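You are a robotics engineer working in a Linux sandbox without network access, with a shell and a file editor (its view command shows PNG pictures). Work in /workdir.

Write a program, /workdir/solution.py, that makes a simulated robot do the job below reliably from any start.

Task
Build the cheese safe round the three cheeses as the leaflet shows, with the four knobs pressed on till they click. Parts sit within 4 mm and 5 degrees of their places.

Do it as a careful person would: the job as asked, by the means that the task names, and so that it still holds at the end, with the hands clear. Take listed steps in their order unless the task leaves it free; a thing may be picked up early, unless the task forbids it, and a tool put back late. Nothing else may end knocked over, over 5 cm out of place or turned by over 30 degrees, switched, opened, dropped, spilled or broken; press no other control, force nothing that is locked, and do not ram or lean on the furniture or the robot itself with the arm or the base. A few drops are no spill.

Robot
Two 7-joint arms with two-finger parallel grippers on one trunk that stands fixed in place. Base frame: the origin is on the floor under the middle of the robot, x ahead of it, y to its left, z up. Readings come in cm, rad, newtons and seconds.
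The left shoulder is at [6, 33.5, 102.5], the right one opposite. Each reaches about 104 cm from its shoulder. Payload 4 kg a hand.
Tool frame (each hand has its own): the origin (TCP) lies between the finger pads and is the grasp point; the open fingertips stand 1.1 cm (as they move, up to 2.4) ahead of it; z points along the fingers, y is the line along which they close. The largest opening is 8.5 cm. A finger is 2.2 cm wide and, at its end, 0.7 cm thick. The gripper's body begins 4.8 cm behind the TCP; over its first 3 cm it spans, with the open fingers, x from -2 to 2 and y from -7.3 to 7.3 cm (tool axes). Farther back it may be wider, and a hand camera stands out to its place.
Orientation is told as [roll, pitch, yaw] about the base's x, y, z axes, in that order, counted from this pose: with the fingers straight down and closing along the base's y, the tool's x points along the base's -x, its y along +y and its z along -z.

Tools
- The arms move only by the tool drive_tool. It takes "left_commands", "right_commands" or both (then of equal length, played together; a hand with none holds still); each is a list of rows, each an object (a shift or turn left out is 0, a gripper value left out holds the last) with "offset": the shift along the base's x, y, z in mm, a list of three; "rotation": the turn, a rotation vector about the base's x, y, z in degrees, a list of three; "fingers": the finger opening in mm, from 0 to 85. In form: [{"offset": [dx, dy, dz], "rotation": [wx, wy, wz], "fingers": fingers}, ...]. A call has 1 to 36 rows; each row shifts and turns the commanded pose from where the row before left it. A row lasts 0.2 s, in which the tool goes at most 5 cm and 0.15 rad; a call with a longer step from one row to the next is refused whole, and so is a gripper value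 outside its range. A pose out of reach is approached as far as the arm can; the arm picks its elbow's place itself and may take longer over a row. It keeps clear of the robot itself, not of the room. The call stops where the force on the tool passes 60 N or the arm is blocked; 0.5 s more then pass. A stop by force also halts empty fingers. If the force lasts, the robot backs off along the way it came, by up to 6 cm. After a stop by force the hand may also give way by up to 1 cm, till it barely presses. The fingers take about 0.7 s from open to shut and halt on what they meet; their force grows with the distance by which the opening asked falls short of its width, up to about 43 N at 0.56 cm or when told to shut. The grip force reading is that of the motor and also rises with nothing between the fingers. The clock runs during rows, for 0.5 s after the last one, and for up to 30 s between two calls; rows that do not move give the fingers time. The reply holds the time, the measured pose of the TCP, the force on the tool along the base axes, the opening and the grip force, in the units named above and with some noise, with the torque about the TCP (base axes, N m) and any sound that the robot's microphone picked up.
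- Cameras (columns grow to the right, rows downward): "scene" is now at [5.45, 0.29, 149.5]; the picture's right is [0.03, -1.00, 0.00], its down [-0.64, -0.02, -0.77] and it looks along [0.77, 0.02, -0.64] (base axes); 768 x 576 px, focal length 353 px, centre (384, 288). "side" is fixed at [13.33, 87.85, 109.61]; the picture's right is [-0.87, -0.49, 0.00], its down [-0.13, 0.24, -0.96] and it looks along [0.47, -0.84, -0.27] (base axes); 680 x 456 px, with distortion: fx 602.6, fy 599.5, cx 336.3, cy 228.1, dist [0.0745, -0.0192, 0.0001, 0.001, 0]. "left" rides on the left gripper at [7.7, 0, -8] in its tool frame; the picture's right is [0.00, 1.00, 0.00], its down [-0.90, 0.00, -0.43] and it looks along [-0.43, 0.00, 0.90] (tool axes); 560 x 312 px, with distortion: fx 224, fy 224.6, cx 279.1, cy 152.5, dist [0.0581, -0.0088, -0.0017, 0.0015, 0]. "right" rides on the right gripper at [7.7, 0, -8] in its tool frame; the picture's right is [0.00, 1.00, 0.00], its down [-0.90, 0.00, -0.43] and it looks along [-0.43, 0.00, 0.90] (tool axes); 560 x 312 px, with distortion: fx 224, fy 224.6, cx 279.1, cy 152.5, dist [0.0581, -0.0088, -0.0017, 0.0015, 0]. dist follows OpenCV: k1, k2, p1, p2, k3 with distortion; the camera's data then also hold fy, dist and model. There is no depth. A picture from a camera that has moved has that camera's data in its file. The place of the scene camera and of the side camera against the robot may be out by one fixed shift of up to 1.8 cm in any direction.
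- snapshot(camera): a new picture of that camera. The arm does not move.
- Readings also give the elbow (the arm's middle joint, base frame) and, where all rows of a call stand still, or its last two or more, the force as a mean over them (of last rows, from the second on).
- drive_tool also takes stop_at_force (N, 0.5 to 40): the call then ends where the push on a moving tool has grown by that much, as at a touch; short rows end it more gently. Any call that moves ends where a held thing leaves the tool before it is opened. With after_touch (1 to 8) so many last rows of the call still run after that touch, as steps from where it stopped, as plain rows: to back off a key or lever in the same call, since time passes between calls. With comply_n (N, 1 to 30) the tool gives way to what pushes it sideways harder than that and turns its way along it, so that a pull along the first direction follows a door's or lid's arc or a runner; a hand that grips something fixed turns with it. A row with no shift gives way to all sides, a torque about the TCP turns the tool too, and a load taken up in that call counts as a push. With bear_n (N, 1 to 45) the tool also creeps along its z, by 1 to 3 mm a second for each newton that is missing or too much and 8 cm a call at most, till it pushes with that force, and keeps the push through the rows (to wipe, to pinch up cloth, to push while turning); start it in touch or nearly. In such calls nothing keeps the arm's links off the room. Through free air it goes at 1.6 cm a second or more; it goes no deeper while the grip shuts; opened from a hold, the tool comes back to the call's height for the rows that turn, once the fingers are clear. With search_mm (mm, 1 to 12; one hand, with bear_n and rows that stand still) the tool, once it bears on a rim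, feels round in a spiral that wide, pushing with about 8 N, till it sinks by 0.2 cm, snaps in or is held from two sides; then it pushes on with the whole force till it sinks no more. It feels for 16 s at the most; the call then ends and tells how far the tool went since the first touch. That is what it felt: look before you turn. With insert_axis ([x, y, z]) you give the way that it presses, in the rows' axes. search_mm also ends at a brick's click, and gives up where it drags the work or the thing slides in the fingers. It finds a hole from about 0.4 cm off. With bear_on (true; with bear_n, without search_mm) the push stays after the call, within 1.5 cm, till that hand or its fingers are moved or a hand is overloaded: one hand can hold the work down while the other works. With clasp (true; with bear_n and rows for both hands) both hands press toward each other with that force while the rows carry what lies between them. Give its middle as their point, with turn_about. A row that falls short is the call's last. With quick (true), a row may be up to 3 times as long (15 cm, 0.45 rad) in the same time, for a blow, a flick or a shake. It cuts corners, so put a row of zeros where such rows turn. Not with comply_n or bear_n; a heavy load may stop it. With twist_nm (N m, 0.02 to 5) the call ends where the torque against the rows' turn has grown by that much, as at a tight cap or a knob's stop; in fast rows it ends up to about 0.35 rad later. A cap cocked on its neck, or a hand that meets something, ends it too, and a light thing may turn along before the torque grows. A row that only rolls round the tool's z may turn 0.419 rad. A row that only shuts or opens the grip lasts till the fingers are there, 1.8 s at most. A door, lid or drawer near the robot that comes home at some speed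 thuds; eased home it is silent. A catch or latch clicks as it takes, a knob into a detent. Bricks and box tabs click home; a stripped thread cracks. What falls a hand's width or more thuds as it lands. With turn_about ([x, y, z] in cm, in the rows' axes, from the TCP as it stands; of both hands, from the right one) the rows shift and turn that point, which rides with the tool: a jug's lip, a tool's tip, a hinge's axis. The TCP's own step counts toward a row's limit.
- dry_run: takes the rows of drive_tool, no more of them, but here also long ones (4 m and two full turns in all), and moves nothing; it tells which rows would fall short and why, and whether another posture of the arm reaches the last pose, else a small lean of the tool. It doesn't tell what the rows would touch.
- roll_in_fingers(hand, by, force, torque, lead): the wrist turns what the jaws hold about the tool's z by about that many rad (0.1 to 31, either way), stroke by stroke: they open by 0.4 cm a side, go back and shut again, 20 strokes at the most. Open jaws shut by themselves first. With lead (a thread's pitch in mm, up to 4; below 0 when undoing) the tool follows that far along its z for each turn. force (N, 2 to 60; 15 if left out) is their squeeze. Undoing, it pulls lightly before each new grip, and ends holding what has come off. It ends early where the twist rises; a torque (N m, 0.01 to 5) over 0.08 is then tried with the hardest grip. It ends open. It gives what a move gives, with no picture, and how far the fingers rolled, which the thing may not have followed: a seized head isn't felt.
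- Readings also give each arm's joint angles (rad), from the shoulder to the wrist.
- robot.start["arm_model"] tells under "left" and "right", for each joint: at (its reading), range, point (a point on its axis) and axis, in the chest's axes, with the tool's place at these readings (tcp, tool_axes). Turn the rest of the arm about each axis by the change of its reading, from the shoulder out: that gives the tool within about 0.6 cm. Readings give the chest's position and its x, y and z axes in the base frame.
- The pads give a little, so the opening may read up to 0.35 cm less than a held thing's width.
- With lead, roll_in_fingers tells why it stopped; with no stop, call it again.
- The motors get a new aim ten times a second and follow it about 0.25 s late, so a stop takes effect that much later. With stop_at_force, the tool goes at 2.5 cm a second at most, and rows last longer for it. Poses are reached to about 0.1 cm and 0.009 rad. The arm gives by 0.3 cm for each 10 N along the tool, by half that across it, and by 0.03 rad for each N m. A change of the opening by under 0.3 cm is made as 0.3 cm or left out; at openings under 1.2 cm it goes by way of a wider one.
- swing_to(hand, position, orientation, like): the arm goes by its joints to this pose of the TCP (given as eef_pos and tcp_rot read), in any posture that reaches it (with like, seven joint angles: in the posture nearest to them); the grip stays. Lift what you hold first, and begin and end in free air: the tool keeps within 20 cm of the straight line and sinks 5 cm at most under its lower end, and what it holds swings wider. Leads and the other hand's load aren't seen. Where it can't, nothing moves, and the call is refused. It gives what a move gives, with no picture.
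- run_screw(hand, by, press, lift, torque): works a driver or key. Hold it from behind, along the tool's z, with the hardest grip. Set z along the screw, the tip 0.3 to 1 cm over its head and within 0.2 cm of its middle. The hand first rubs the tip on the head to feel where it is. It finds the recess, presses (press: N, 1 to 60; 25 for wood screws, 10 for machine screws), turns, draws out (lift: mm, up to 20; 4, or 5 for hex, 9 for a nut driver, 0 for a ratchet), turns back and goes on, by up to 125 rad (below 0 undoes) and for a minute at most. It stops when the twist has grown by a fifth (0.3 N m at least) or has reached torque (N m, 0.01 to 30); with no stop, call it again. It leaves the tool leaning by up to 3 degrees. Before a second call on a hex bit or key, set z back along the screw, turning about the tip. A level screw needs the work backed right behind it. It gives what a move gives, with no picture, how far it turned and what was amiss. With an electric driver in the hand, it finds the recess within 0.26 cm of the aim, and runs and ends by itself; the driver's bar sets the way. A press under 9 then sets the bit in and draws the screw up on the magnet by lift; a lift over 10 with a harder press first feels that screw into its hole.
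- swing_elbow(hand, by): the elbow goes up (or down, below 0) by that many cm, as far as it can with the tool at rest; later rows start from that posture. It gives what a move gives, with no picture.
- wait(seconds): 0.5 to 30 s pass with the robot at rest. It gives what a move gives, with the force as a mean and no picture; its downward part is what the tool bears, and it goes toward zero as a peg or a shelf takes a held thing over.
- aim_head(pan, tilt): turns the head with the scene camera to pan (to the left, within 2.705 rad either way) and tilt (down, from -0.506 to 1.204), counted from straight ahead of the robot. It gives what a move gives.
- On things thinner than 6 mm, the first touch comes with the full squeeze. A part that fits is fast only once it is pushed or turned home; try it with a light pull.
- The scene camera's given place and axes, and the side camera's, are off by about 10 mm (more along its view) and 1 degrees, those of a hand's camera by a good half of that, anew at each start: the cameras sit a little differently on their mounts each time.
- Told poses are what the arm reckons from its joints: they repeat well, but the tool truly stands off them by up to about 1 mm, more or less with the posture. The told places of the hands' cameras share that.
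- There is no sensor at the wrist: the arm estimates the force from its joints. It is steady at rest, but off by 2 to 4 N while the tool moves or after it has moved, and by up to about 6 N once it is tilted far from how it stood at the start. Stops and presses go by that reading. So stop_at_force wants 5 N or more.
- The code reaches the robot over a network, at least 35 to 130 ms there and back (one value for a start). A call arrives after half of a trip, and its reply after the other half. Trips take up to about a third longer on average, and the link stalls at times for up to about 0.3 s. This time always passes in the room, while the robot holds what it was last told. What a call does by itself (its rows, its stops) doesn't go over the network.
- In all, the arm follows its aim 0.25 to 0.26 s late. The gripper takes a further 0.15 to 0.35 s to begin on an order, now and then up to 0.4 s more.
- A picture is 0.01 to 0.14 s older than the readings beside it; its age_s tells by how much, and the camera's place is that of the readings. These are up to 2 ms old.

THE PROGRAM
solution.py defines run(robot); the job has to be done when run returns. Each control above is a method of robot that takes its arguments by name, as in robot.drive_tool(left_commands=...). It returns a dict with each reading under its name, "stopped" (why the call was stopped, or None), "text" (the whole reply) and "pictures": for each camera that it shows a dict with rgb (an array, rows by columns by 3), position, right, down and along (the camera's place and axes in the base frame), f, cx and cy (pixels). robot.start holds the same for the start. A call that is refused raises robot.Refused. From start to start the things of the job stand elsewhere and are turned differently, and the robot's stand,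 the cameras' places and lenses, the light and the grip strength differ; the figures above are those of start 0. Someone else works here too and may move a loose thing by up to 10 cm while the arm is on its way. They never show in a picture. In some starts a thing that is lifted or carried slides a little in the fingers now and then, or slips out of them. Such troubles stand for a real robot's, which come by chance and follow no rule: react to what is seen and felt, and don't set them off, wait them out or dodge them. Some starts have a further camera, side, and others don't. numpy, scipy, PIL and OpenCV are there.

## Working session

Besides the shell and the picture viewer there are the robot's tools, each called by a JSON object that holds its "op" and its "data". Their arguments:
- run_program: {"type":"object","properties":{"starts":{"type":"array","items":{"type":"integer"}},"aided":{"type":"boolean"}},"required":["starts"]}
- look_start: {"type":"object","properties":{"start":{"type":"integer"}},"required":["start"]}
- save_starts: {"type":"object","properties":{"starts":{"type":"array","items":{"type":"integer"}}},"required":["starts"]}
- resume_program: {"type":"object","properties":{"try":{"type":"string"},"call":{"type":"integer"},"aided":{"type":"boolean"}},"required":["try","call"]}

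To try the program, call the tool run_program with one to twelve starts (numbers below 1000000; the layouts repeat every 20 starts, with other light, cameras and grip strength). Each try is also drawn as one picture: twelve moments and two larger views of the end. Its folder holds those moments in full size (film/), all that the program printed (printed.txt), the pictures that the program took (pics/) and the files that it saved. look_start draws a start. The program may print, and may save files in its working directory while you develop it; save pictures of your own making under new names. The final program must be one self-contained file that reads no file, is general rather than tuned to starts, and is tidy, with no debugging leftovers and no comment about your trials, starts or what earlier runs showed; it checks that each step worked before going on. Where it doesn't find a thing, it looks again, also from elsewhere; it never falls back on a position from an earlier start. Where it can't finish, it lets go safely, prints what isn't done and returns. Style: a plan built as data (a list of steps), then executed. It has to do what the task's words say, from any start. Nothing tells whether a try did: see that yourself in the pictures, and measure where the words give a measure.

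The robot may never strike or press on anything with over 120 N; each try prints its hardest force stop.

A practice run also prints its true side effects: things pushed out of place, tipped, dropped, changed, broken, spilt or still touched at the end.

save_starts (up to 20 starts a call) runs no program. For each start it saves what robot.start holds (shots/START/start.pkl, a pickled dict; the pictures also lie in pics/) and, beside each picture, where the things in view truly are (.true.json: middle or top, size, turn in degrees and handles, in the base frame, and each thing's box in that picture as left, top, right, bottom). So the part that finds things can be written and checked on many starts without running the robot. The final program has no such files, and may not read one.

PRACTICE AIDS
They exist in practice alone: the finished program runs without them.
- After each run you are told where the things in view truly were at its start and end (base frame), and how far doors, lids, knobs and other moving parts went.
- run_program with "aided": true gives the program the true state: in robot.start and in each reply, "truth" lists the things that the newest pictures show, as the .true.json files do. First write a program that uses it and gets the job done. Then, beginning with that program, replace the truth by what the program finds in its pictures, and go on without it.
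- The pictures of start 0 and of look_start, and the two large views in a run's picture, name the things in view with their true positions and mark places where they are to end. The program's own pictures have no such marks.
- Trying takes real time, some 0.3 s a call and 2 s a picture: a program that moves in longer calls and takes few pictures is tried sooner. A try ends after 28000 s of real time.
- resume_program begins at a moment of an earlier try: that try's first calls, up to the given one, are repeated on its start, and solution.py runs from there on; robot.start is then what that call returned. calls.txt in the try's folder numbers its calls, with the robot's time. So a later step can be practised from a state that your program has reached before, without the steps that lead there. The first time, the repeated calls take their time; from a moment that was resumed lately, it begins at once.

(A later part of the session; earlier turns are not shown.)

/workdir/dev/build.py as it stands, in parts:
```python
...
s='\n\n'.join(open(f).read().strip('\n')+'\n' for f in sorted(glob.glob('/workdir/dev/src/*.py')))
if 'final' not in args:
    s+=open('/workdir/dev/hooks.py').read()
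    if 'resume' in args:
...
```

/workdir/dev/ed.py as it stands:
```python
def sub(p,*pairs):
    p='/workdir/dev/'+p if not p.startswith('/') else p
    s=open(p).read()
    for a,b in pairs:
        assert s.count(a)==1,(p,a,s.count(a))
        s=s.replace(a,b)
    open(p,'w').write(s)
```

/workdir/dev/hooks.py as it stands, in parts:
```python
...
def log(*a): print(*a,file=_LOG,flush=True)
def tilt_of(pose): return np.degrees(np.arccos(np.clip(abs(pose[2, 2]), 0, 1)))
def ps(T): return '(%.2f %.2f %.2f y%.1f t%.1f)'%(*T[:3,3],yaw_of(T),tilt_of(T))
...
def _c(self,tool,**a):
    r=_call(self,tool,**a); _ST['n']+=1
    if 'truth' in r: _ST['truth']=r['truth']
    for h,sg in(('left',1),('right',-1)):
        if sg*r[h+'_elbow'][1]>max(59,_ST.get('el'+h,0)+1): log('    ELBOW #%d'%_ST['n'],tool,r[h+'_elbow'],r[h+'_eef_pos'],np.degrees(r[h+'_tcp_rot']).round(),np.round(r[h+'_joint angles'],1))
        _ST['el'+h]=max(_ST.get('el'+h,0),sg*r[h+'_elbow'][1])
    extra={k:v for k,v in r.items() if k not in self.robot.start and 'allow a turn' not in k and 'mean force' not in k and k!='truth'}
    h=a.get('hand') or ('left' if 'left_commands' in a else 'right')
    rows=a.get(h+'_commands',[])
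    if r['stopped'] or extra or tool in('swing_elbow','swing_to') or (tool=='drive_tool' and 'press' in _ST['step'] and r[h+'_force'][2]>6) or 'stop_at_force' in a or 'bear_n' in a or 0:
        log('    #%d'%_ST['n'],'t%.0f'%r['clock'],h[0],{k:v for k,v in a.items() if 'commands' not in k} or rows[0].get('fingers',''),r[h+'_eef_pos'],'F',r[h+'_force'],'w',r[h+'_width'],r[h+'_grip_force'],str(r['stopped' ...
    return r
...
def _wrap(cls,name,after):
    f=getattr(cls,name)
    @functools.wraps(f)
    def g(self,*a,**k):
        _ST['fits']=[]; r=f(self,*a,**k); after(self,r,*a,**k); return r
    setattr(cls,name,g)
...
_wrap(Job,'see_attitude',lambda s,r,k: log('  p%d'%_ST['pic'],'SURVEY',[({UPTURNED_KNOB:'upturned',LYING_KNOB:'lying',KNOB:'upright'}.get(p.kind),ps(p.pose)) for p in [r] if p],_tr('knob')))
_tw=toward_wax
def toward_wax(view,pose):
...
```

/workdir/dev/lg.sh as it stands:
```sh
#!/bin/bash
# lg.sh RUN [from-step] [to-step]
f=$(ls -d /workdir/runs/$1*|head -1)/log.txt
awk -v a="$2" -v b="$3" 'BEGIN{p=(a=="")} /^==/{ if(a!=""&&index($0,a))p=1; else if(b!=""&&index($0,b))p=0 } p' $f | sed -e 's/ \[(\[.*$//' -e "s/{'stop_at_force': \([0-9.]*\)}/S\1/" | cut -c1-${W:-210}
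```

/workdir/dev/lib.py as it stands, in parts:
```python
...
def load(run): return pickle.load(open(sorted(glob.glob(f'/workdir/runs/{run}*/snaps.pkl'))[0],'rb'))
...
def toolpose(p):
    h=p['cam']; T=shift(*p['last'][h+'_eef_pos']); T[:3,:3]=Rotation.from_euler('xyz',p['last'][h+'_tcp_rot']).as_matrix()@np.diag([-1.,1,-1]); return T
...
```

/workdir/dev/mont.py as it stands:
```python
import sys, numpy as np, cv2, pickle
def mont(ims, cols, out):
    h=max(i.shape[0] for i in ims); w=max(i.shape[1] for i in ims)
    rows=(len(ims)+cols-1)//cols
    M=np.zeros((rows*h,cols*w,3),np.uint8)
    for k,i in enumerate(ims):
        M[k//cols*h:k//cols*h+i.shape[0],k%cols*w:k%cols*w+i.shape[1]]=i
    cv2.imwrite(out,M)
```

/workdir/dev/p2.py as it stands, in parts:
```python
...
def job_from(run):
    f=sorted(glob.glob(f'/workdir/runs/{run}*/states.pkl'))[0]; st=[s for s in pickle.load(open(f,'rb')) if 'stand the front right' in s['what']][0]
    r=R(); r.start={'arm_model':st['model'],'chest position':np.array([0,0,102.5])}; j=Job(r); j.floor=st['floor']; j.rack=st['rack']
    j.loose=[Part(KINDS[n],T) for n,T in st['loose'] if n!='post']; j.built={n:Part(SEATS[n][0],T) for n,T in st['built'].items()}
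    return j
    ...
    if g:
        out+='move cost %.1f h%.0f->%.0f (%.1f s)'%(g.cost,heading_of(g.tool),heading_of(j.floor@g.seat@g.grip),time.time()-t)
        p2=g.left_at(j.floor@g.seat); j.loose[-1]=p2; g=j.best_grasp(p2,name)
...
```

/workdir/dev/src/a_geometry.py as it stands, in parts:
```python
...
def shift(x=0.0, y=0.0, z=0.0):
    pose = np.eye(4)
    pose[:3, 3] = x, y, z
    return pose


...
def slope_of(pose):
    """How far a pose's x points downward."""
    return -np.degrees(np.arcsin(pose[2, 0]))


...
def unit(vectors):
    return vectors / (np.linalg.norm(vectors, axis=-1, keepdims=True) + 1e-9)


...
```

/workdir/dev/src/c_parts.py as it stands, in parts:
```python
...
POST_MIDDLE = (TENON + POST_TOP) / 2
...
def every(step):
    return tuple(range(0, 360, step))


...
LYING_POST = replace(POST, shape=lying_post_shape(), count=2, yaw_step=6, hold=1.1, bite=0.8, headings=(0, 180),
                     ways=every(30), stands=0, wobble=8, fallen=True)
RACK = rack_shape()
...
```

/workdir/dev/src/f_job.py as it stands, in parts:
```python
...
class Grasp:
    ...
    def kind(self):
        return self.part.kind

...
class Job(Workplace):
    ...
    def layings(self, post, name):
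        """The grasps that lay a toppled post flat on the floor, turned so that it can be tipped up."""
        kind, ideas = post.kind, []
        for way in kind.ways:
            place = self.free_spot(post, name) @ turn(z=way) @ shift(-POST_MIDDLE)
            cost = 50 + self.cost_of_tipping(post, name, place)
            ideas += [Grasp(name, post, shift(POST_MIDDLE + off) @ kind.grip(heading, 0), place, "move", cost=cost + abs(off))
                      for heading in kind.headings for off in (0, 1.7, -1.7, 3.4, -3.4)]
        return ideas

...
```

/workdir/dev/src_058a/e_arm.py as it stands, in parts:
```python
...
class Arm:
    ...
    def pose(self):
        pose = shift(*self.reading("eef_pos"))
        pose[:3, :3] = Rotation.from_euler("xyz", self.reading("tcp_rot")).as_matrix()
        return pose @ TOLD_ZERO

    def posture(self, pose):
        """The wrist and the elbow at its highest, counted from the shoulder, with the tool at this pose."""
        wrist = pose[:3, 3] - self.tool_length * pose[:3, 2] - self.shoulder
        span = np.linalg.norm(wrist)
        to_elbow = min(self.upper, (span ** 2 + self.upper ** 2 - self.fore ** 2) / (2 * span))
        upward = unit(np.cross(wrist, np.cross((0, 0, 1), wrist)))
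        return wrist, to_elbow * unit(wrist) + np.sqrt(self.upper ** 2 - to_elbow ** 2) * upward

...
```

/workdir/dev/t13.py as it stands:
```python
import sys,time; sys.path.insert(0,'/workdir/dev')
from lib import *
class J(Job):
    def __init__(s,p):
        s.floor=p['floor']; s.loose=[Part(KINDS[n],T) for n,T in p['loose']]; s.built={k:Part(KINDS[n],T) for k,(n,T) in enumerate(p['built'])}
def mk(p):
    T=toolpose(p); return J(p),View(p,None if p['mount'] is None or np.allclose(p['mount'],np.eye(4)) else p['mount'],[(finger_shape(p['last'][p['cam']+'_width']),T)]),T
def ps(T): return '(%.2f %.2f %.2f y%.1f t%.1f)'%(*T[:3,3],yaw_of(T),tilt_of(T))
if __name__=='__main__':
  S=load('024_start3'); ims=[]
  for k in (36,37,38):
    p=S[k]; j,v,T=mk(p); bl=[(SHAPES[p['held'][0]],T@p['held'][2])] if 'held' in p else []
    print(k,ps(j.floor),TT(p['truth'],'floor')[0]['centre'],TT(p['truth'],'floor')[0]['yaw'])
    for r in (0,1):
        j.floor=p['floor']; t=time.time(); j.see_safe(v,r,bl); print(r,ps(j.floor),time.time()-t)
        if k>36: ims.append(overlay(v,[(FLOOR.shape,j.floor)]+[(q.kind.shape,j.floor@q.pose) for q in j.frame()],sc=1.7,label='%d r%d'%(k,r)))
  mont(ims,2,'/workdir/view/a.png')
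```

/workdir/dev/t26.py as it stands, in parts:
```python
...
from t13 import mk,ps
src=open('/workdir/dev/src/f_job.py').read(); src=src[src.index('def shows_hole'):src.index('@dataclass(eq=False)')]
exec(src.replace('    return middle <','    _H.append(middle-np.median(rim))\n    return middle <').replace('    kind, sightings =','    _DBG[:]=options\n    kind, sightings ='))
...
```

```bash
cd /workdir/dev; python3 - <<'E'
from ed import sub
sub('src/f_job.py',
('''            ideas += [Grasp(name, post, shift(POST_MIDDLE + off) @ kind.grip(heading, 0), place, "move", cost=cost + abs(off))
                      for heading in kind.headings for off in (0, 1.7, -1.7, 3.4, -3.4)]
''','''            for off, heading, lean in itertools.product((0, 1.7, -1.7, 3.4, -3.4), kind.headings, kind.leans):
                grip = shift(POST_MIDDLE + off) @ kind.grip(heading, lean)
                ideas.append(Grasp(name, post, grip, place, "move", cost=cost + abs(off) + abs(lean) / 5))
'''))
sub('src/c_parts.py',("ways=every(30), stands=0,","leans=(0, 15, -15, 30, -30), ways=every(30), stands=0,"))
sub('p2.py',("'move cost %.1f h%.0f->%.0f (%.1f s)'%(g.cost,","'move lean %.0f cost %.1f h%.0f->%.0f (%.1f s)'%(tilt_of(g.grip),g.cost,"))
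sub('hooks.py',("_tw=toward_wax","_wrap(Job,'find_lying_post',lambda s,r: log('  p%d'%_ST['pic'],'LYING',[ps(p.pose)+' slope %.1f'%slope_of(p.pose) for p in s.loose if p.kind is LYING_POST]))\n_tw=toward_wax"))
E
python3 p2.py; cd ..; python3 dev/build.py resume 057_start1003 "stand the front left post#1"
```

```text
0 floor [57.  6.] move lean 0 cost 53.4 h-12->-15 (0.5 s) | tip up cost 0.1 h-15 lean 45 slack 9.0 -> h-75 slack 8.2 | [np.float64(0.4)]
1 floor [52.  2.] move lean 15 cost 54.1 h-11->25 (0.6 s) | tip up cost 0.2 h25 lean 45 slack 4.5 -> h-65 slack 9.9 | [np.float64(0.4)]
2 floor [53.  5.] move lean 15 cost 53.2 h-10->1 (0.5 s) | tip up cost 0.1 h1 lean 45 slack 7.1 -> h-59 slack 9.8 | [np.float64(0.4)]
3 floor [52. -7.] move lean 15 cost 53.2 h1->4 (0.7 s) | tip up cost 0.1 h4 lean 45 slack 3.0 -> h-56 slack 8.4 | [np.float64(0.4)]
4 floor [ 62. -12.] move lean 15 cost 53.2 h-17->4 (0.6 s) | tip up cost 0.1 h4 lean 55 slack 4.1 -> h-56 slack 6.7 | [np.float64(0.4)]
5 floor [48. -1.] move lean 15 cost 60.9 h-0->56 (0.8 s) | tip up cost 2.5 h56 lean 45 slack 0.9 -> h146 slack 3.0 | [np.float64(0.4)]
6 floor [53. -8.] move lean 15 cost 53.2 h8->68 (0.6 s) | tip up cost 0.1 h68 lean 45 slack 8.1 -> h98 slack 5.9 | [np.float64(0.4)]
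7 floor [58. -5.] move lean 15 cost 53.2 h12->-15 (0.6 s) | tip up cost 0.1 h-15 lean 45 slack 7.8 -> h-75 slack 9.5 | [np.float64(0.4)]
8 floor [54.  5.] move lean 15 cost 53.2 h-21->6 (0.5 s) | tip up cost 0.1 h6 lean 45 slack 6.8 -> h-54 slack 8.3 | [np.float64(0.4)]
9 floor [54. -5.] move lean 15 cost 53.4 h-17->-1 (0.5 s) | tip up cost 0.1 h-1 lean 45 slack 6.9 -> h-61 slack 9.4 | [np.float64(0.4)]
10 floor [54.  6.] move lean 15 cost 54.3 h-15->2 (0.5 s) | tip up cost 0.1 h2 lean 45 slack 7.0 -> h-58 slack 9.7 | [np.float64(0.4)]
11 floor [53.  5.] move lean 15 cost 53.2 h2->8 (0.5 s) | tip up cost 0.1 h8 lean 45 slack 6.7 -> h-52 slack 7.9 | [np.float64(0.4)]
12 floor [54.  6.] move lean 15 cost 53.2 h-22->-7 (0.5 s) | tip up cost 0.1 h-7 lean 45 slack 8.0 -> h-67 slack 9.1 | [np.float64(0.4)]
13 floor [54. -1.] move lean 15 cost 53.3 h-3->22 (0.6 s) | tip up cost 0.2 h22 lean 45 slack 4.5 -> h-68 slack 9.9 | [np.float64(0.4)]
14 floor [54. -6.] move lean 15 cost 54.1 h-19->11 (0.5 s) | tip up cost 0.1 h11 lean 45 slack 3.0 -> h-49 slack 6.4 | [np.float64(0.4)]
15 floor [48. 11.] move lean 15 cost 53.2 h-21->-12 (0.5 s) | tip up cost 0.1 h-12 lean 45 slack 8.7 -> h-72 slack 7.4 | [np.float64(0.4)]
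16 floor [56.  1.] move lean 15 cost 53.2 h-9->-2 (0.5 s) | tip up cost 0.1 h-2 lean 45 slack 7.1 -> h-62 slack 9.7 | [np.float64(0.4)]
17 floor [49. -9.] move lean 30 cost 155.2 h-16->-112 (0.8 s) | move cost 51.0 h-112 lean 0 slack 1.6 -> h-22 slack 6.8 | [np.float64(0.0)]
18 floor [59. -3.] move lean 0 cost 52.3 h-17->-0 (0.5 s) | tip up cost 0.1 h-0 lean 45 slack 6.7 -> h-60 slack 7.8 | [np.float64(0.4)]
19 floor [58. -1.] move lean 15 cost 53.2 h-10->1 (0.6 s) | tip up cost 0.1 h1 lean 55 slack 10.2 -> h-59 slack 9.5 | [np.float64(0.4)]
057_start1003 call 211 stand the front left post
2183 lines
```

{"op": "resume_program", "data": {"try": "057_start1003", "call": 211}}

```text
start 1003: the program ran to its end; ended at 2266 s after 1420 calls; force stops 0; side effects: none; picture: runs/058_start1003/film.png
truly, at the start (base frame, cm): cheese safe floor middle [52.3, -6.6, 75.3], turned -86.0 degrees; grooved post middle [44.6, -28.3, 81.4], turned -79.0 degrees; grooved post middle [45.6, -33.4, 81.4], turned 11.0 degrees; grooved post middle [46.5, -38.6, 81.4], turned -79.0 degrees; grooved post middle [47.5, -43.7, 81.4], turned 11.0 degrees; gauze panel middle [52.0, -34.9, 79.3], turned -79.0 degrees; gauze panel middle [56.0, -34.1, 79.3], turned -79.0 degrees; gauze panel middle [59.9, -33.4, 79.3], turned -79.0 degrees; sliding gauze door middle [64.1, -32.6, 81.1], turned -79.0 degrees; small camembert middle [40.4, 35.5, 75.7], turned -7.0 degrees; blue cheese wedge middle [39.5, 27.7, 76.0], turned -7.0 degrees; waxed gouda block middle [38.7, 20.9, 75.7], turned -7.0 degrees; cheese safe roof middle [55.1, 26.4, 76.5], turned -97.0 degrees; brass knob middle [38.5, -29.5, 75.4], turned -79.0 degrees; brass knob middle [39.5, -34.6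, 75.4], turned -79.0 degrees; brass knob middle [40.4, -39.7, 75.4], turned -79.0 degrees
truly, at the end (base frame, cm): cheese safe floor middle [52.3, -6.5, 75.3], turned -86.0 degrees; grooved post middle [60.1, -13.1, 81.9], turned -85.0 degrees; grooved post middle [59.0, 1.2, 81.9], turned 4.0 degrees; grooved post middle [44.6, 0.1, 81.9], turned 95.0 degrees; grooved post middle [45.7, -14.3, 82.0], turned -175.0 degrees; gauze panel middle [52.9, -13.7, 81.5], turned 4.0 degrees; gauze panel middle [51.8, 0.7, 81.5], turned 5.0 degrees; gauze panel middle [59.5, -5.9, 81.5], turned -85.0 degrees; sliding gauze door middle [45.2, -7.0, 83.3], turned -86.0 degrees; small camembert middle [54.6, -3.6, 77.9], turned -3.0 degrees; blue cheese wedge middle [55.0, -9.7, 78.2], turned 5.0 degrees; waxed gouda block middle [48.9, -6.8, 77.9], turned -85.0 degrees; cheese safe roof middle [52.4, -6.5, 88.7], turned -86.0 degrees; brass knob middle [59.5, 1.9, 88.9], turned -75.0 degrees; brass knob middle [60.7, -13.7, 88.9], turned -77.0 degrees; brass knob middle [44.0, 0.7, 88.9], turned -136.0 degrees
The cheese safe is built.
```

```bash
cd /workdir/dev; W=190 ./lg.sh 058_start1003 "stand the front left post" "find the cheeses" | grep -v recognise
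```

```text
== stand the front left post  (call 211, 163 s real)
  choose (47.41 -43.56 74.39 y10.6 t0.2) pick h-79 lean 0 pitch 0 -> h4 cost 0.2 seat
  p0 near post [-0.03 -0.95 -0.02 | 0.0 0.0 -88.7] 0.42 (48.07 -44.77 74.39 y-78.1 t3.3)
  choose (46.35 -38.51 74.31 y-80.6 t0.4) pick h-81 lean 0 pitch 0 -> h94 cost 0.4 seat
  p1 near post [-0.04 0.08 -0.04 | 0.0 0.0 1.3] 0.78 (46.44 -38.45 74.27 y-79.3 t0.2)
    #222 t325 r S12 [46.42, -38.38, 85.03] F [0.5, 1.0, 0.7] w 4.0 0.2  
  p2 twoview [0.00 -0.00 0.12 | 0.1 -0.0 -0.4] 0.80 (46.45 -38.46 74.39 y-79.7 t0.2) last 0.85
    squeeze #228 0.000 -> w 2.20 F 38.8 [46.44, -38.39, 85.07]
  p3 held [-0.03 -0.01 0.14 | -0.1 0.8 0.1] 0.86 0.87
  p3 safe True (52.36 -6.58 74.00 y4.4 t0.0) 0.81 0.81 0.81 0.81 0.81 []
  p4 held [-0.04 0.01 -0.00 | -0.0 0.1 0.1] 0.88 0.88
  p4 safe True (52.36 -6.58 74.00 y4.4 t0.0) 0.87 0.87 0.87 0.87 0.87 []
    #246 t353 r S8.0 [44.56, 0.03, 86.78] F [1.6, 0.9, -0.7] w 2.2 38.9  
    #247 t355 r S8.0 [44.67, 0.12, 85.72] F [0.8, -1.0, 1.5] w 2.2 39.4  
  p5 safe True (52.32 -6.53 74.00 y4.4 t0.0) 0.84 0.84 0.84 0.84 0.84 []
  p5 inspect [-0.05 0.01 -0.02 | 0.0 0.0 0.4] 0.82
== stand the front right post  (call 253, 206 s real)
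  choose (48.07 -44.77 74.39 y-78.1 t3.3) pick h12 lean 0 pitch 0 -> h-86 cost 0.2 seat
  p6 near post NONE 0.18 0.18 0.18 0.17 0.16
  p10 twoview [1.07 1.37 2.84 | -5.4 9.8 -4.5] 0.58 (67.30 -40.87 76.19 y100.7 t3.9) last 0.67
  p14 twoview [0.06 0.22 0.84 | 5.6 6.4 2.6] 0.41 (56.03 -16.49 74.25 y-175.5 t9.7) last 0.59
  p18 twoview [-0.37 -0.02 1.12 | 1.0 14.1 0.1] 0.79 (40.90 -41.23 75.51 y-163.5 t8.5) last 0.80
  p18 LYING ['(40.90 -41.23 75.51 y-163.5 t8.5) slope 8.3']
  p19 hints ['knob 39,-38:0.95', 'knob 38,-33:0.95', 'knob 40,-43:0.91', 'panel 53,-39:0.87', 'knob 41,-49:0.84', 'panel 57,-38:0.84', 'panel 61,-38:0.82', 'panel 91,10:0.72', 'door 65,-37:0
  stock ['post(40.74 -41.25 76.60 y-163.5', 'knob(41.23 -44.84 75.44 y-0.0', 'knob(39.30 -34.51 75.45 y-0.0', 'knob(40.27 -39.47 75.45 y-0.0', 'knob(38.37 -29.36 75.48 y-0.0', 'panel(55.92 -
  choose (40.90 -41.23 75.51 y-163.5 t8.5) pick h17 lean 15 pitch 0 -> h4 cost 53.2 move
  p27 near post [0.08 -0.03 -0.07 | 0.0 0.0 0.2] 0.84 (40.80 -41.24 75.44 y-163.3 t7.5)
    #356 t522 r S12 [34.43, -43.14, 77.42] F [1.3, 0.5, 0.7] w 4.0 0.1  
  p28 twoview [-0.02 -0.00 0.08 | -0.3 0.2 0.0] 0.83 (40.82 -41.22 75.51 y-163.3 t7.7) last 0.81
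    squeeze #362 0.000 -> w 2.20 F 38.5 [34.45, -43.14, 77.44]
    #369 t540 r S8.0 [50.35, -9.24, 79.39] F [1.0, 0.6, 1.4] w 2.2 39.0  
  PUTDOWN (56.68 -8.72 76.60 y-175.6 t0.0)
  choose (56.68 -8.72 76.60 y-175.6 t0.0) pick h4 lean 45 pitch 0 -> h-56 cost 0.1 tip up
    #375 t553 r {'hand': 'right', 'by': 5.938138268528121} [46.66, -9.43, 93.55] F [1.1, 2.1, -1.6] w 4.0 0.0  {'right hand out of reach, approached as far as the arm can': 'row 1'}
    #377 t557 r {'hand': 'right', 'by': 5.33995122680156} [46.63, -9.51, 85.75] F [2.4, 2.2, -1.4] w 4.0 0.0  
  p29 near post [-0.10 -0.04 -0.11 | 0.0 0.0 -0.1] 0.84 (56.77 -8.72 76.49 y-175.8 t2.4)
    #381 t561 r S12 [46.75, -9.4, 79.43] F [2.6, 2.6, -1.0] w 4.0 0.1  
  p30 twoview [-0.01 0.01 -0.04 | -0.3 -0.1 -0.0] 0.81 (56.78 -8.72 76.45 y-175.8 t2.2) last 0.81
    squeeze #387 0.000 -> w 2.20 F 38.8 [46.76, -9.41, 79.43]
    #390 t576 r {'hand': 'right', 'by': 8.233848494157627} [46.75, -9.42, 102.5] F [1.6, 1.3, -1.8] w 2.2 38.5  
    #395 t586 r S8.0 [51.04, -10.6, 86.69] F [1.7, -1.0, 1.0] w 2.2 38.5  
  PUTDOWN (49.38 -8.32 76.60 y124.4 t90.0)
  choose (50.00 -9.23 76.60 y-0.0 t0.0) pick h90 lean 0 pitch 0 -> h-86 cost 0.4 seat
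  p31 near post [0.12 -0.10 -0.14 | 0.0 0.0 -55.7] 0.82 (50.12 -9.36 76.46 y-55.7 t0.2)
  choose (50.12 -9.36 76.46 y-55.7 t0.2) pick h34 lean 0 pitch 0 -> h-86 cost 0.3 seat
  p32 near post [-0.11 -0.01 0.07 | 0.0 0.0 0.6] 0.84 (50.05 -9.29 76.53 y-55.1 t0.2)
    #410 t608 r S12 [50.03, -9.27, 87.27] F [1.8, 1.5, -1.2] w 4.0 0.1  
  p33 twoview [0.01 0.02 0.07 | -0.0 0.2 -0.0] 0.86 (50.05 -9.26 76.60 y-55.2 t0.2) last 0.86
    squeeze #416 0.000 -> w 2.20 F 38.7 [50.06, -9.27, 87.3]
    #419 t619 r  [47.56, -11.13, 102.7] F [2.1, 0.9, -1.4] w 0.0 30.8 stopped in row 9 (right hand): the held thing left the tool; the commanded pose is now the measured one {'heard': 'thud'
  TROUBLE Trouble('the right hand lost its part')
  SLIP front right post tool (47.57 -11.13 102.70 y147.3 t0.1) picked (50.05 -9.26 76.60 y-55.2 t0.2)
  TRUTH []
== stand the front right post  (call 429, 399 s real)
  choose (50.05 -9.26 76.60 y-55.2 t0.2) pick h35 lean 0 pitch 0 -> h-86 cost 0.3 seat
  p35 near post NONE 0.12 0.12 0.11 0.10 0.08
  p39 twoview [0.13 0.23 0.65 | 3.5 19.4 -1.9] 0.49 (50.97 -22.25 74.28 y-169.7 t7.0) last 0.64
  p43 twoview [0.32 -0.17 0.51 | -6.3 13.6 1.5] 0.51 (41.16 -23.65 73.76 y17.4 t2.7) last 0.44
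  p46 twoview [-0.01 0.78 0.53 | 18.2 0.8 7.4] 0.39 (54.57 -17.70 72.32 y-154.7 t47.0) last 0.56
  p50 twoview [-0.50 -0.05 4.81 | 0.5 5.1 0.1] 0.33 (53.35 -46.79 77.87 y-168.8 t13.3) last 0.49
  p54 twoview [0.05 -0.19 0.53 | -3.0 11.7 -0.5] 0.75 (52.43 -19.25 74.10 y-162.9 t0.9) last 0.87
  p54 LYING ['(52.43 -19.25 74.10 y-162.9 t0.9) slope 0.7']
  p55 hints ['knob 41,-49:0.97', 'knob 39,-38:0.96', 'knob 38,-33:0.94', 'knob 40,-43:0.93', 'panel 53,-39:0.88', 'panel 57,-38:0.86', 'panel 61,-38:0.84', 'panel 91,10:0.73', 'door 65,-37:0
  stock ['post(52.42 -19.26 75.20 y-162.9', 'knob(41.24 -44.84 75.48 y-0.0', 'knob(39.31 -34.55 75.46 y-0.0', 'knob(38.34 -29.40 75.47 y-0.0', 'knob(40.25 -39.53 75.46 y-0.0', 'panel(55.93 -
  choose (52.43 -19.25 74.10 y-162.9 t0.9) pick h17 lean 0 pitch 0 -> h4 cost 100.2 move
  p63 near post [0.01 0.03 -0.15 | 0.0 0.0 0.1] 0.83 (52.44 -19.35 73.96 y-162.7 t3.0)
    #568 t841 r S12 [45.99, -21.25, 77.24] F [-0.1, 1.0, 1.8] w 4.03 0.2 stopped in row 7 (right hand): the force on the tool changed by as much as was asked; the commanded pose now lies on 
    #569 t842 r S12 [46.03, -21.36, 77.25] F [-0.1, 0.7, 2.6] w 4.03 0.4 stopped in row 2 (right hand): the force on the tool changed by as much as was asked; the commanded pose now lies on 
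  p64 twoview [0.02 0.01 0.00 | -0.9 0.0 -0.2] 0.79 (52.42 -19.36 73.96 y-162.9 t2.1) last 0.82
    squeeze #577 0.000 -> w 2.20 F 39.1 [46.03, -21.33, 77.46]
    #583 t860 r S8.0 [49.94, -9.25, 80.32] F [1.8, 0.6, 1.2] w 2.2 38.5 stopped in row 11 (right hand): the force on the tool changed by as much as was asked; the commanded pose now lies on 
  PUTDOWN (56.68 -8.72 76.60 y-175.6 t0.0)
  choose (56.68 -8.72 76.60 y-175.6 t0.0) pick h4 lean 45 pitch 0 -> h-56 cost 0.1 tip up
    #589 t873 r {'hand': 'right', 'by': 4.4325882539855} [46.69, -9.47, 93.48] F [2.3, 2.9, 0.0] w 4.0 0.0  
  p65 near post [0.32 -0.04 0.51 | 0.0 0.0 -0.1] 0.76 (56.43 -8.75 77.11 y-175.7 t4.5)
    #594 t879 r S12 [46.27, -9.46, 79.28] F [0.8, 3.8, -0.3] w 4.0 0.0  
  p66 twoview [-0.28 0.03 -0.51 | 0.0 -2.3 -0.1] 0.73 (56.67 -8.76 76.60 y-175.7 t3.1) last 0.68
    squeeze #602 0.000 -> w 2.20 F 38.9 [46.54, -9.42, 79.21]
    #607 t896 r {'hand': 'right', 'by': 6.102707356007016} [50.77, -10.55, 102.53] F [0.8, -0.3, -2.5] w 2.2 38.4  {'right hand out of reach, approached as far as the arm can': 'row 1'}
    #609 t898 r {'hand': 'right', 'by': 7.68170512444658} [50.92, -10.63, 102.49] F [2.5, -1.2, -3.1] w 2.2 38.5  {'right hand out of reach, approached as far as the arm can': 'row 1'}
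    #611 t901 r {'hand': 'right', 'by': 14.25657254641807} [50.97, -10.68, 88.21] F [2.7, -0.2, -2.3] w 2.2 39.0  {'right hand out of reach, approached as far as the arm can': 'row 1'}
    settle 5 [0.05 0.   0.01] J [-0.4  1.2 -1.1  1.3 -3.  -1.3  1.7]
    #617 t907 r S8.0 [51.02, -10.61, 88.19] F [2.3, -0.5, -0.3] w 2.2 38.9 stopped in row 5 (right hand): the force on the tool changed by as much as was asked; the commanded pose now lies o
    #621 t911 r S8.0 [51.18, -10.66, 88.19] F [2.2, -0.9, -1.0] w 2.2 38.4 stopped in row 5 (right hand): the force on the tool changed by as much as was asked; the commanded pose now lies o
    #625 t915 r S8.0 [50.96, -10.47, 88.2] F [1.3, -1.0, -0.6] w 2.2 39.0 stopped in row 5 (right hand): the force on the tool changed by as much as was asked; the commanded pose now lies on
    #628 t918 r S8.0 [50.88, -10.57, 88.19] F [1.6, -1.5, 0.1] w 2.2 38.7 stopped in row 5 (right hand): the force on the tool changed by as much as was asked; the commanded pose now lies on
    settle 5 [ 0.05 -0.02  0.  ] J [-0.4  1.3 -1.3  1.3 -2.7 -1.3  1.5]
    #635 t925 r S8.0 [51.04, -10.8, 88.19] F [2.1, -0.6, -1.0] w 2.2 39.1 stopped in row 5 (right hand): the force on the tool changed by as much as was asked; the commanded pose now lies on
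    #637 t928 r S8.0 [50.97, -10.62, 88.17] F [2.0, 0.2, 0.1] w 2.2 39.2 stopped in row 5 (right hand): the force on the tool changed by as much as was asked; the commanded pose now lies on 
  PUTDOWN (49.38 -8.32 76.60 y124.4 t90.0)
  choose (50.00 -9.23 76.60 y-0.0 t0.0) pick h90 lean 0 pitch 0 -> h-86 cost 0.4 seat
    #642 t934 r {'hand': 'right', 'by': 13.872830003655864} [50.93, -10.62, 93.51] F [1.1, -0.5, -0.5] w 4.0 0.1  {'right hand out of reach, approached as far as the arm can': 'row 1'}
    #644 t938 r {'hand': 'right', 'by': 7.335883950677655} [50.57, -10.09, 95.03] F [1.7, 1.2, -1.2] w 4.0 0.1  
    #646 t942 r {'hand': 'right', 'by': 5.833184911959137} [50.23, -9.55, 96.62] F [0.5, 1.5, -1.4] w 4.0 0.0  {'right hand out of reach, approached as far as the arm can': 'row 1'}
    #647 t943 r  [49.83, -9.33, 97.07] F [2.1, 0.9, -1.6] w 4.0 0.1  {'right hand out of reach, approached as far as the arm can': 'row 5 (row 5: joint 6, 7 at its end (1 is at the shoulder)
    #648 t944 r {'hand': 'right', 'by': 23.62530508090198} [49.82, -9.32, 97.1] F [2.0, 0.9, -1.5] w 4.0 0.0  {'right hand out of reach, approached as far as the arm can': 'row 1'}
  p67 near post NONE 0.34 0.34 0.33 0.31 0.31
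    #651 t946 r  [49.69, -9.33, 98.03] F [2.1, 1.5, -2.3] w 4.0 0.0  {'right hand out of reach, approached as far as the arm can': 'row 1 (row 1: joint 6, 7 at its end (1 is at the shoulder)
    #652 t957 r {'hand': 'right', 'position': [np.float64(37.64), np.float64(-41.91), np.float64(107.99)], 'like': [0, 0.3, 0, 1.5, 0, 1.35, 0], 'orientation': [np.float64(2.220446049250313e
  p71 twoview [0.28 -0.56 0.43 | 6.3 15.1 2.7] 0.47 (28.58 -40.32 74.06 y89.9 t0.8) last 0.55
    #678 t990 r {'hand': 'right', 'by': 5.028438411906251} [50.68, -19.26, 94.54] F [1.6, 0.9, -1.8] w 4.0 0.1  
  p75 twoview [0.51 -0.24 0.78 | -6.2 14.6 -0.2] 0.42 (45.35 -17.46 74.35 y4.2 t5.1) last 0.48
  p79 twoview [-0.81 -0.53 -0.41 | -12.5 15.0 -5.3] 0.36 (62.18 -15.41 73.21 y-176.3 t1.9) last 0.46
  p82 twoview [-0.27 -0.02 0.30 | -0.4 0.6 0.4] 0.27 (29.62 -21.03 73.10 y133.2 t7.8) last 0.31
    #734 t1061 r {'hand': 'right', 'by': 2.2909609644594013} [51.43, -8.03, 98.83] F [1.0, 1.5, -1.7] w 4.0 0.1  
  p86 twoview [0.16 -0.13 3.16 | -13.7 18.8 -0.7] 0.73 (50.31 -9.67 76.63 y143.9 t1.1) last 0.82
  p86 LYING ['(50.31 -9.67 76.63 y143.9 t1.1) slope 0.7']
  p87 hints ['knob 41,-49:0.96', 'knob 39,-38:0.95', 'knob 40,-43:0.94', 'knob 38,-33:0.92', 'panel 57,-38:0.86', 'panel 53,-39:0.85', 'panel 61,-38:0.85', 'panel 91,10:0.73', 'door 65,-37:0
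  stock ['post(50.29 -9.68 77.73 y143.9', 'knob(41.24 -44.85 75.45 y-0.0', 'knob(39.32 -34.54 75.47 y-0.0', 'knob(40.25 -39.48 75.46 y-0.0', 'knob(38.35 -29.37 75.45 y-0.0', 'panel(52.01 -34
  choose (50.31 -9.67 76.63 y143.9 t1.1) pick h144 lean 0 pitch 0 -> h-86 cost 52.3 move
  p95 near post [-0.04 0.05 -0.07 | 0.0 0.0 -0.3] 0.70 (50.31 -9.75 76.55 y143.6 t1.3)
    #791 t1158 r S12 [46.21, -6.78, 79.09] F [1.9, 1.0, -0.9] w 4.0 0.0  
  p96 twoview [-0.01 0.03 0.18 | -0.3 1.0 -0.0] 0.70 (50.32 -9.79 76.73 y143.5 t2.3) last 0.74
    squeeze #798 0.000 -> w 2.20 F 38.7 [46.21, -6.75, 79.14]
    settle 5 [-0.02  0.05 -0.01] J [ 0.8  0.8  0.4  1.6 -0.4  0.8 -1.7]
    #811 t1186 r S8.0 [49.91, -7.47, 79.25] F [1.8, 0.8, 1.4] w 2.2 38.7  
  PUTDOWN (49.49 -2.55 76.60 y-85.6 t0.0)
  choose (49.49 -2.55 76.60 y-85.6 t0.0) pick h94 lean 55 pitch 0 -> h94 cost 0.0 tip up
    ELBOW #818 drive_tool [29.5, -60.81, 123.59] [50.3, -12.27, 93.57] [   0.   49. -103.] [-0.8  1.1 -1.4  2.   0.6  0.5  0.7]
    #819 t1204 r {'hand': 'right', 'by': 15.552831604665442} [50.23, -12.23, 93.56] F [2.2, 0.3, -2.3] w 4.0 0.1  
  p97 near post [-0.23 0.05 0.21 | 0.0 0.0 0.3] 0.72 (49.53 -2.27 76.81 y-85.3 t2.4)
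    #825 t1210 r S12 [50.36, -12.61, 78.94] F [1.4, -0.8, -0.8] w 4.0 0.0  
  p98 twoview [0.09 -0.07 -0.27 | -4.3 -3.0 -0.0] 0.74 (49.39 -2.43 76.54 y-85.5 t3.9) last 0.75
    squeeze #833 0.000 -> w 2.20 F 38.6 [50.28, -12.6, 79.19]
    #840 t1230 r S8.0 [49.86, -7.91, 86.8] F [1.4, 3.5, 1.4] w 2.2 39.0  
  PUTDOWN (50.09 -10.33 76.60 y-85.6 t90.0)
  choose (50.00 -9.23 76.60 y-0.0 t0.0) pick h90 lean 0 pitch 0 -> h-86 cost 0.4 seat
  p99 near post [-0.01 -0.07 -0.05 | -0.0 -0.0 -174.7] 0.83 (49.99 -9.33 76.55 y-174.7 t0.2)
  choose (49.99 -9.33 76.55 y-174.7 t0.2) pick h95 lean 0 pitch 0 -> h94 cost 0.0 seat
  p100 near post [0.01 -0.03 0.02 | 0.0 0.0 -0.8] 0.81 (49.94 -9.31 76.57 y-175.4 t0.3)
    #852 t1245 r S12 [49.97, -9.22, 87.42] F [1.4, 2.0, -0.3] w 4.0 0.0  
  p101 twoview [-0.02 0.00 0.03 | -0.2 0.1 -0.1] 0.77 (49.98 -9.28 76.60 y-175.5 t0.2) last 0.84
    squeeze #860 0.000 -> w 2.20 F 39.0 [50.05, -9.29, 87.36]
  p102 held [-0.12 0.03 0.12 | 0.1 1.0 0.0] 0.87 0.87
  p102 safe True (52.34 -6.53 74.00 y4.4 t0.0) 0.83 0.83 0.83 0.83 0.83 []
  p103 held [-0.07 -0.01 0.02 | -0.0 0.2 0.1] 0.83 0.84
  p103 safe True (52.35 -6.56 74.00 y4.5 t0.0) 0.82 0.82 0.82 0.82 0.82 []
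    #873 t1269 r S8.0 [45.74, -14.19, 86.85] F [-1.3, -0.2, 0.9] w 2.2 38.2  
    #874 t1271 r S8.0 [45.79, -14.12, 85.95] F [-2.9, -1.4, 6.9] w 2.2 38.8  
  p104 safe True (52.33 -6.51 74.00 y4.4 t0.0) 0.82 0.82 0.82 0.82 0.82 []
  p104 inspect [0.01 0.07 -0.06 | 0.0 0.0 -0.1] 0.81
```

```bash
cd /workdir/dev; grep -n "#617\|#611\|#605\|#604" ../runs/058_start1003/log.txt | cut -c1-600; ls ../runs/058_start1003/film | head -20; python3 - <<'E'
from lib import *
S=load('058_start1003')
for k in (28,29,30,31,64,65,66,67,97,98,99): print(k,S[k]['last']['right_eef_pos'],np.round(S[k]['last']['right_joint angles'],2),S[k]['last']['right_elbow'])
E
cat > j5.py <<'E'
from t13 import *
import glob
class R: pass
def roll(a,pose):
    wrist,elbow=a.posture(pose); f=unit(wrist-elbow); inner=unit(np.cross(np.cross(elbow,wrist),f)); d=unit(pose[:3,2]-(pose[:3,2]@f)*f)
    return np.degrees(np.arccos(np.clip(d@inner,-1,1))),np.degrees(np.arccos(f@pose[:3,2]))
rows=[]
for f in sorted(glob.glob('/workdir/runs/0[345]*/snaps.pkl')):
    run=f.split('/')[-2]
    if run[:3] not in('038','039','040','041','044','049','050','057','058'): continue
    S=pickle.load(open(f,'rb')); st=pickle.load(open(f.replace('snaps','states'),'rb'))[0]
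    r=R(); r.start={'arm_model':st['model'],'chest position':np.array([0,0,102.5])}; j=Job(r)
    for k,p in enumerate(S):
        if p['cam']=='scene': continue
        T=toolpose(p); ro,b=roll(j.arms[p['cam']],T); J=p['last'][p['cam']+'_joint angles']
        rows.append((ro,b,np.degrees(J[4]),np.degrees(J[5]),np.degrees(J[6]),tilt_of(T),run,k,p['name']))
print(len(rows),np.histogram([r[0] for r in rows],[0,30,60,75,90,105,120,150,181])[0])
for r in sorted(rows,key=lambda r:-r[0])[:45]: print('roll %.0f bend %.0f J5 %.0f J6 %.0f J7 %.0f lean %.0f'%r[:6],*r[6:])
E
python3 j5.py
```

```text
118:    #611 t901 r {'hand': 'right', 'by': 14.25657254641807} [50.97, -10.68, 88.21] F [2.7, -0.2, -2.3] w 2.2 39.0  {'right hand out of reach, approached as far as the arm can': 'row 1'}
120:    #617 t907 r {'stop_at_force': 8.0} [51.02, -10.61, 88.19] F [2.3, -0.5, -0.3] w 2.2 38.9 stopped in row 5 (right hand): the force on the tool changed by as much as was asked; the commanded pose now lies on the row's line, as far along as t {'stopped in row 5 (right hand)': "the force on the tool changed by as much as was asked; the commanded pose now lies on the row's line, as far along as the tool got"}
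00_0s.png
01_76s.png
02_127s.png
03_263s.png
04_402s.png
05_648s.png
06_760s.png
07_1043s.png
08_1269s.png
09_1669s.png
10_1951s.png
11_2266s.png
28 [34.45, -43.14, 77.45] [-0.3   0.58 -0.04  2.22  0.21  0.47  0.36] [27.81, -40.42, 137.68]
29 [46.64, -9.51, 85.76] [ 1.14  0.57  0.38  2.39 -0.74 -0.49 -0.02] [16.11, -12.51, 137.8]
30 [46.76, -9.41, 79.43] [ 1.04  0.77  0.26  2.38 -0.64 -0.64 -0.19] [21.3, -8.0, 132.71]
31 [49.96, -9.26, 97.55] [ 0.61  0.51  0.19  1.42 -0.1   1.23  1.16] [23.12, -21.72, 139.2]
64 [46.03, -21.17, 77.36] [ 0.23  0.67 -0.07  1.94  0.08  0.53 -0.05] [31.6, -27.5, 135.41]
65 [46.6, -9.53, 85.7] [ 1.18  0.58  0.42  2.39 -0.75 -0.47 -0.02] [15.5, -11.8, 137.6]
66 [46.25, -9.46, 79.3] [ 1.09  0.83  0.26  2.43 -0.63 -0.79 -0.29] [20.82, -5.6, 130.7]
67 [49.82, -9.32, 97.09] [-0.03  1.29 -1.94  1.36 -1.79 -2.05  3.06] [46.2, -35.69, 114.8]
97 [50.28, -12.76, 85.53] [-0.33  0.88 -0.34  1.78 -0.9   0.95  2.44] [36.31, -43.9, 129.51]
98 [50.36, -12.62, 78.94] [-0.35  1.05 -0.36  1.77 -0.92  0.86  2.58] [39.91, -46.09, 123.61]
99 [50.0, -9.23, 97.5] [ 0.41  0.52 -0.13  1.41  0.07  1.22  1.02] [25.11, -25.22, 139.1]
6232 [5875  319   23    4    0    0    6    5]
roll 170 bend 10 J5 -5 J6 -11 J7 3 lean 30 050_start144 123 press on the front right knob
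roll 165 bend 11 J5 -32 J6 -12 J7 39 lean 30 057_start200 117 press on the front left knob
roll 162 bend 11 J5 -18 J6 -11 J7 27 lean 30 050_start144 117 press on the front left knob
roll 162 bend 10 J5 -16 J6 -11 J7 24 lean 30 044_start44 115 press on the front left knob
roll 160 bend 11 J5 -8 J6 -10 J7 17 lean 30 049_start124 105 press on the back right knob
roll 141 bend 12 J5 -26 J6 -11 J7 44 lean 30 044_start44 109 press on the back right knob
roll 138 bend 13 J5 -31 J6 -11 J7 50 lean 30 050_start144 111 press on the back right knob
roll 136 bend 52 J5 -36 J6 -45 J7 -17 lean 48 058_start1003 66 stand the front right post
roll 134 bend 43 J5 -37 J6 -37 J7 -11 lean 44 058_start1003 30 stand the front right post
roll 125 bend 37 J5 -43 J6 -28 J7 -1 lean 45 058_start1003 29 stand the front right post
roll 123 bend 37 J5 -43 J6 -27 J7 -1 lean 45 058_start1003 65 stand the front right post
roll 81 bend 17 J5 65 J6 6 J7 -94 lean 30 057_start455 11 calibrate the left camera
roll 78 bend 17 J5 45 J6 6 J7 -74 lean 30 050_start157 14 calibrate the right camera
roll 77 bend 17 J5 41 J6 5 J7 -70 lean 30 057_start37 14 calibrate the right camera
roll 76 bend 18 J5 45 J6 6 J7 -75 lean 30 044_start57 11 calibrate the right camera
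roll 68 bend 17 J5 34 J6 8 J7 -63 lean 30 044_start46 11 calibrate the right camera
roll 68 bend 63 J5 -53 J6 50 J7 148 lean 57 058_start1003 98 stand the front right post
roll 67 bend 17 J5 38 J6 8 J7 -66 lean 30 057_start406 14 calibrate the right camera
roll 67 bend 16 J5 29 J6 7 J7 -56 lean 30 057_start206 14 calibrate the right camera
roll 65 bend 17 J5 37 J6 9 J7 -65 lean 30 049_start126 11 calibrate the right camera
roll 65 bend 16 J5 6 J6 7 J7 65 lean 15 057_start206 118 press on the front right knob
roll 65 bend 18 J5 35 J6 9 J7 -63 lean 30 049_start130 5 calibrate the left camera
roll 65 bend 18 J5 33 J6 9 J7 -63 lean 30 057_start1003 14 calibrate the right camera
roll 64 bend 18 J5 39 J6 10 J7 -70 lean 30 049_start123 11 calibrate the right camera
roll 64 bend 19 J5 31 J6 10 J7 -63 lean 30 044_start42 7 calibrate the left camera
roll 63 bend 18 J5 39 J6 11 J7 -69 lean 30 049_start129 11 calibrate the right camera
roll 63 bend 65 J5 -51 J6 54 J7 140 lean 55 058_start1003 97 stand the front right post
roll 62 bend 18 J5 33 J6 10 J7 -63 lean 30 044_start55 7 calibrate the left camera
roll 62 bend 19 J5 39 J6 12 J7 -69 lean 30 049_start131 5 calibrate the left camera
roll 62 bend 18 J5 34 J6 10 J7 -63 lean 30 049_start122 7 calibrate the left camera
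roll 61 bend 18 J5 37 J6 10 J7 -65 lean 30 044_start52 5 calibrate the left camera
roll 61 bend 24 J5 39 J6 15 J7 -79 lean 30 050_start145 14 calibrate the right camera
roll 61 bend 23 J5 34 J6 14 J7 -73 lean 30 057_start425 14 calibrate the right camera
roll 61 bend 19 J5 31 J6 11 J7 -62 lean 30 050_start142 8 calibrate the left camera
roll 61 bend 24 J5 39 J6 15 J7 -78 lean 30 044_start45 11 calibrate the right camera
roll 61 bend 18 J5 33 J6 10 J7 -62 lean 30 044_start54 11 calibrate the right camera
roll 60 bend 19 J5 37 J6 12 J7 -67 lean 30 049_start128 7 calibrate the left camera
roll 60 bend 18 J5 33 J6 10 J7 -61 lean 30 050_start134 14 calibrate the right camera
roll 60 bend 17 J5 29 J6 10 J7 -56 lean 30 050_start140 8 calibrate the left camera
roll 60 bend 19 J5 33 J6 11 J7 -62 lean 30 049_start132 5 calibrate the left camera
roll 59 bend 19 J5 30 J6 12 J7 -61 lean 30 057_start208 8 calibrate the left camera
roll 58 bend 19 J5 28 J6 11 J7 -58 lean 30 050_start135 8 calibrate the left camera
roll 58 bend 23 J5 29 J6 14 J7 -65 lean 30 049_start121 7 calibrate the left camera
roll 56 bend 26 J5 30 J6 17 J7 -71 lean 30 044_start45 5 calibrate the left camera
roll 56 bend 26 J5 36 J6 18 J7 -78 lean 30 050_start145 6 calibrate the left camera
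```

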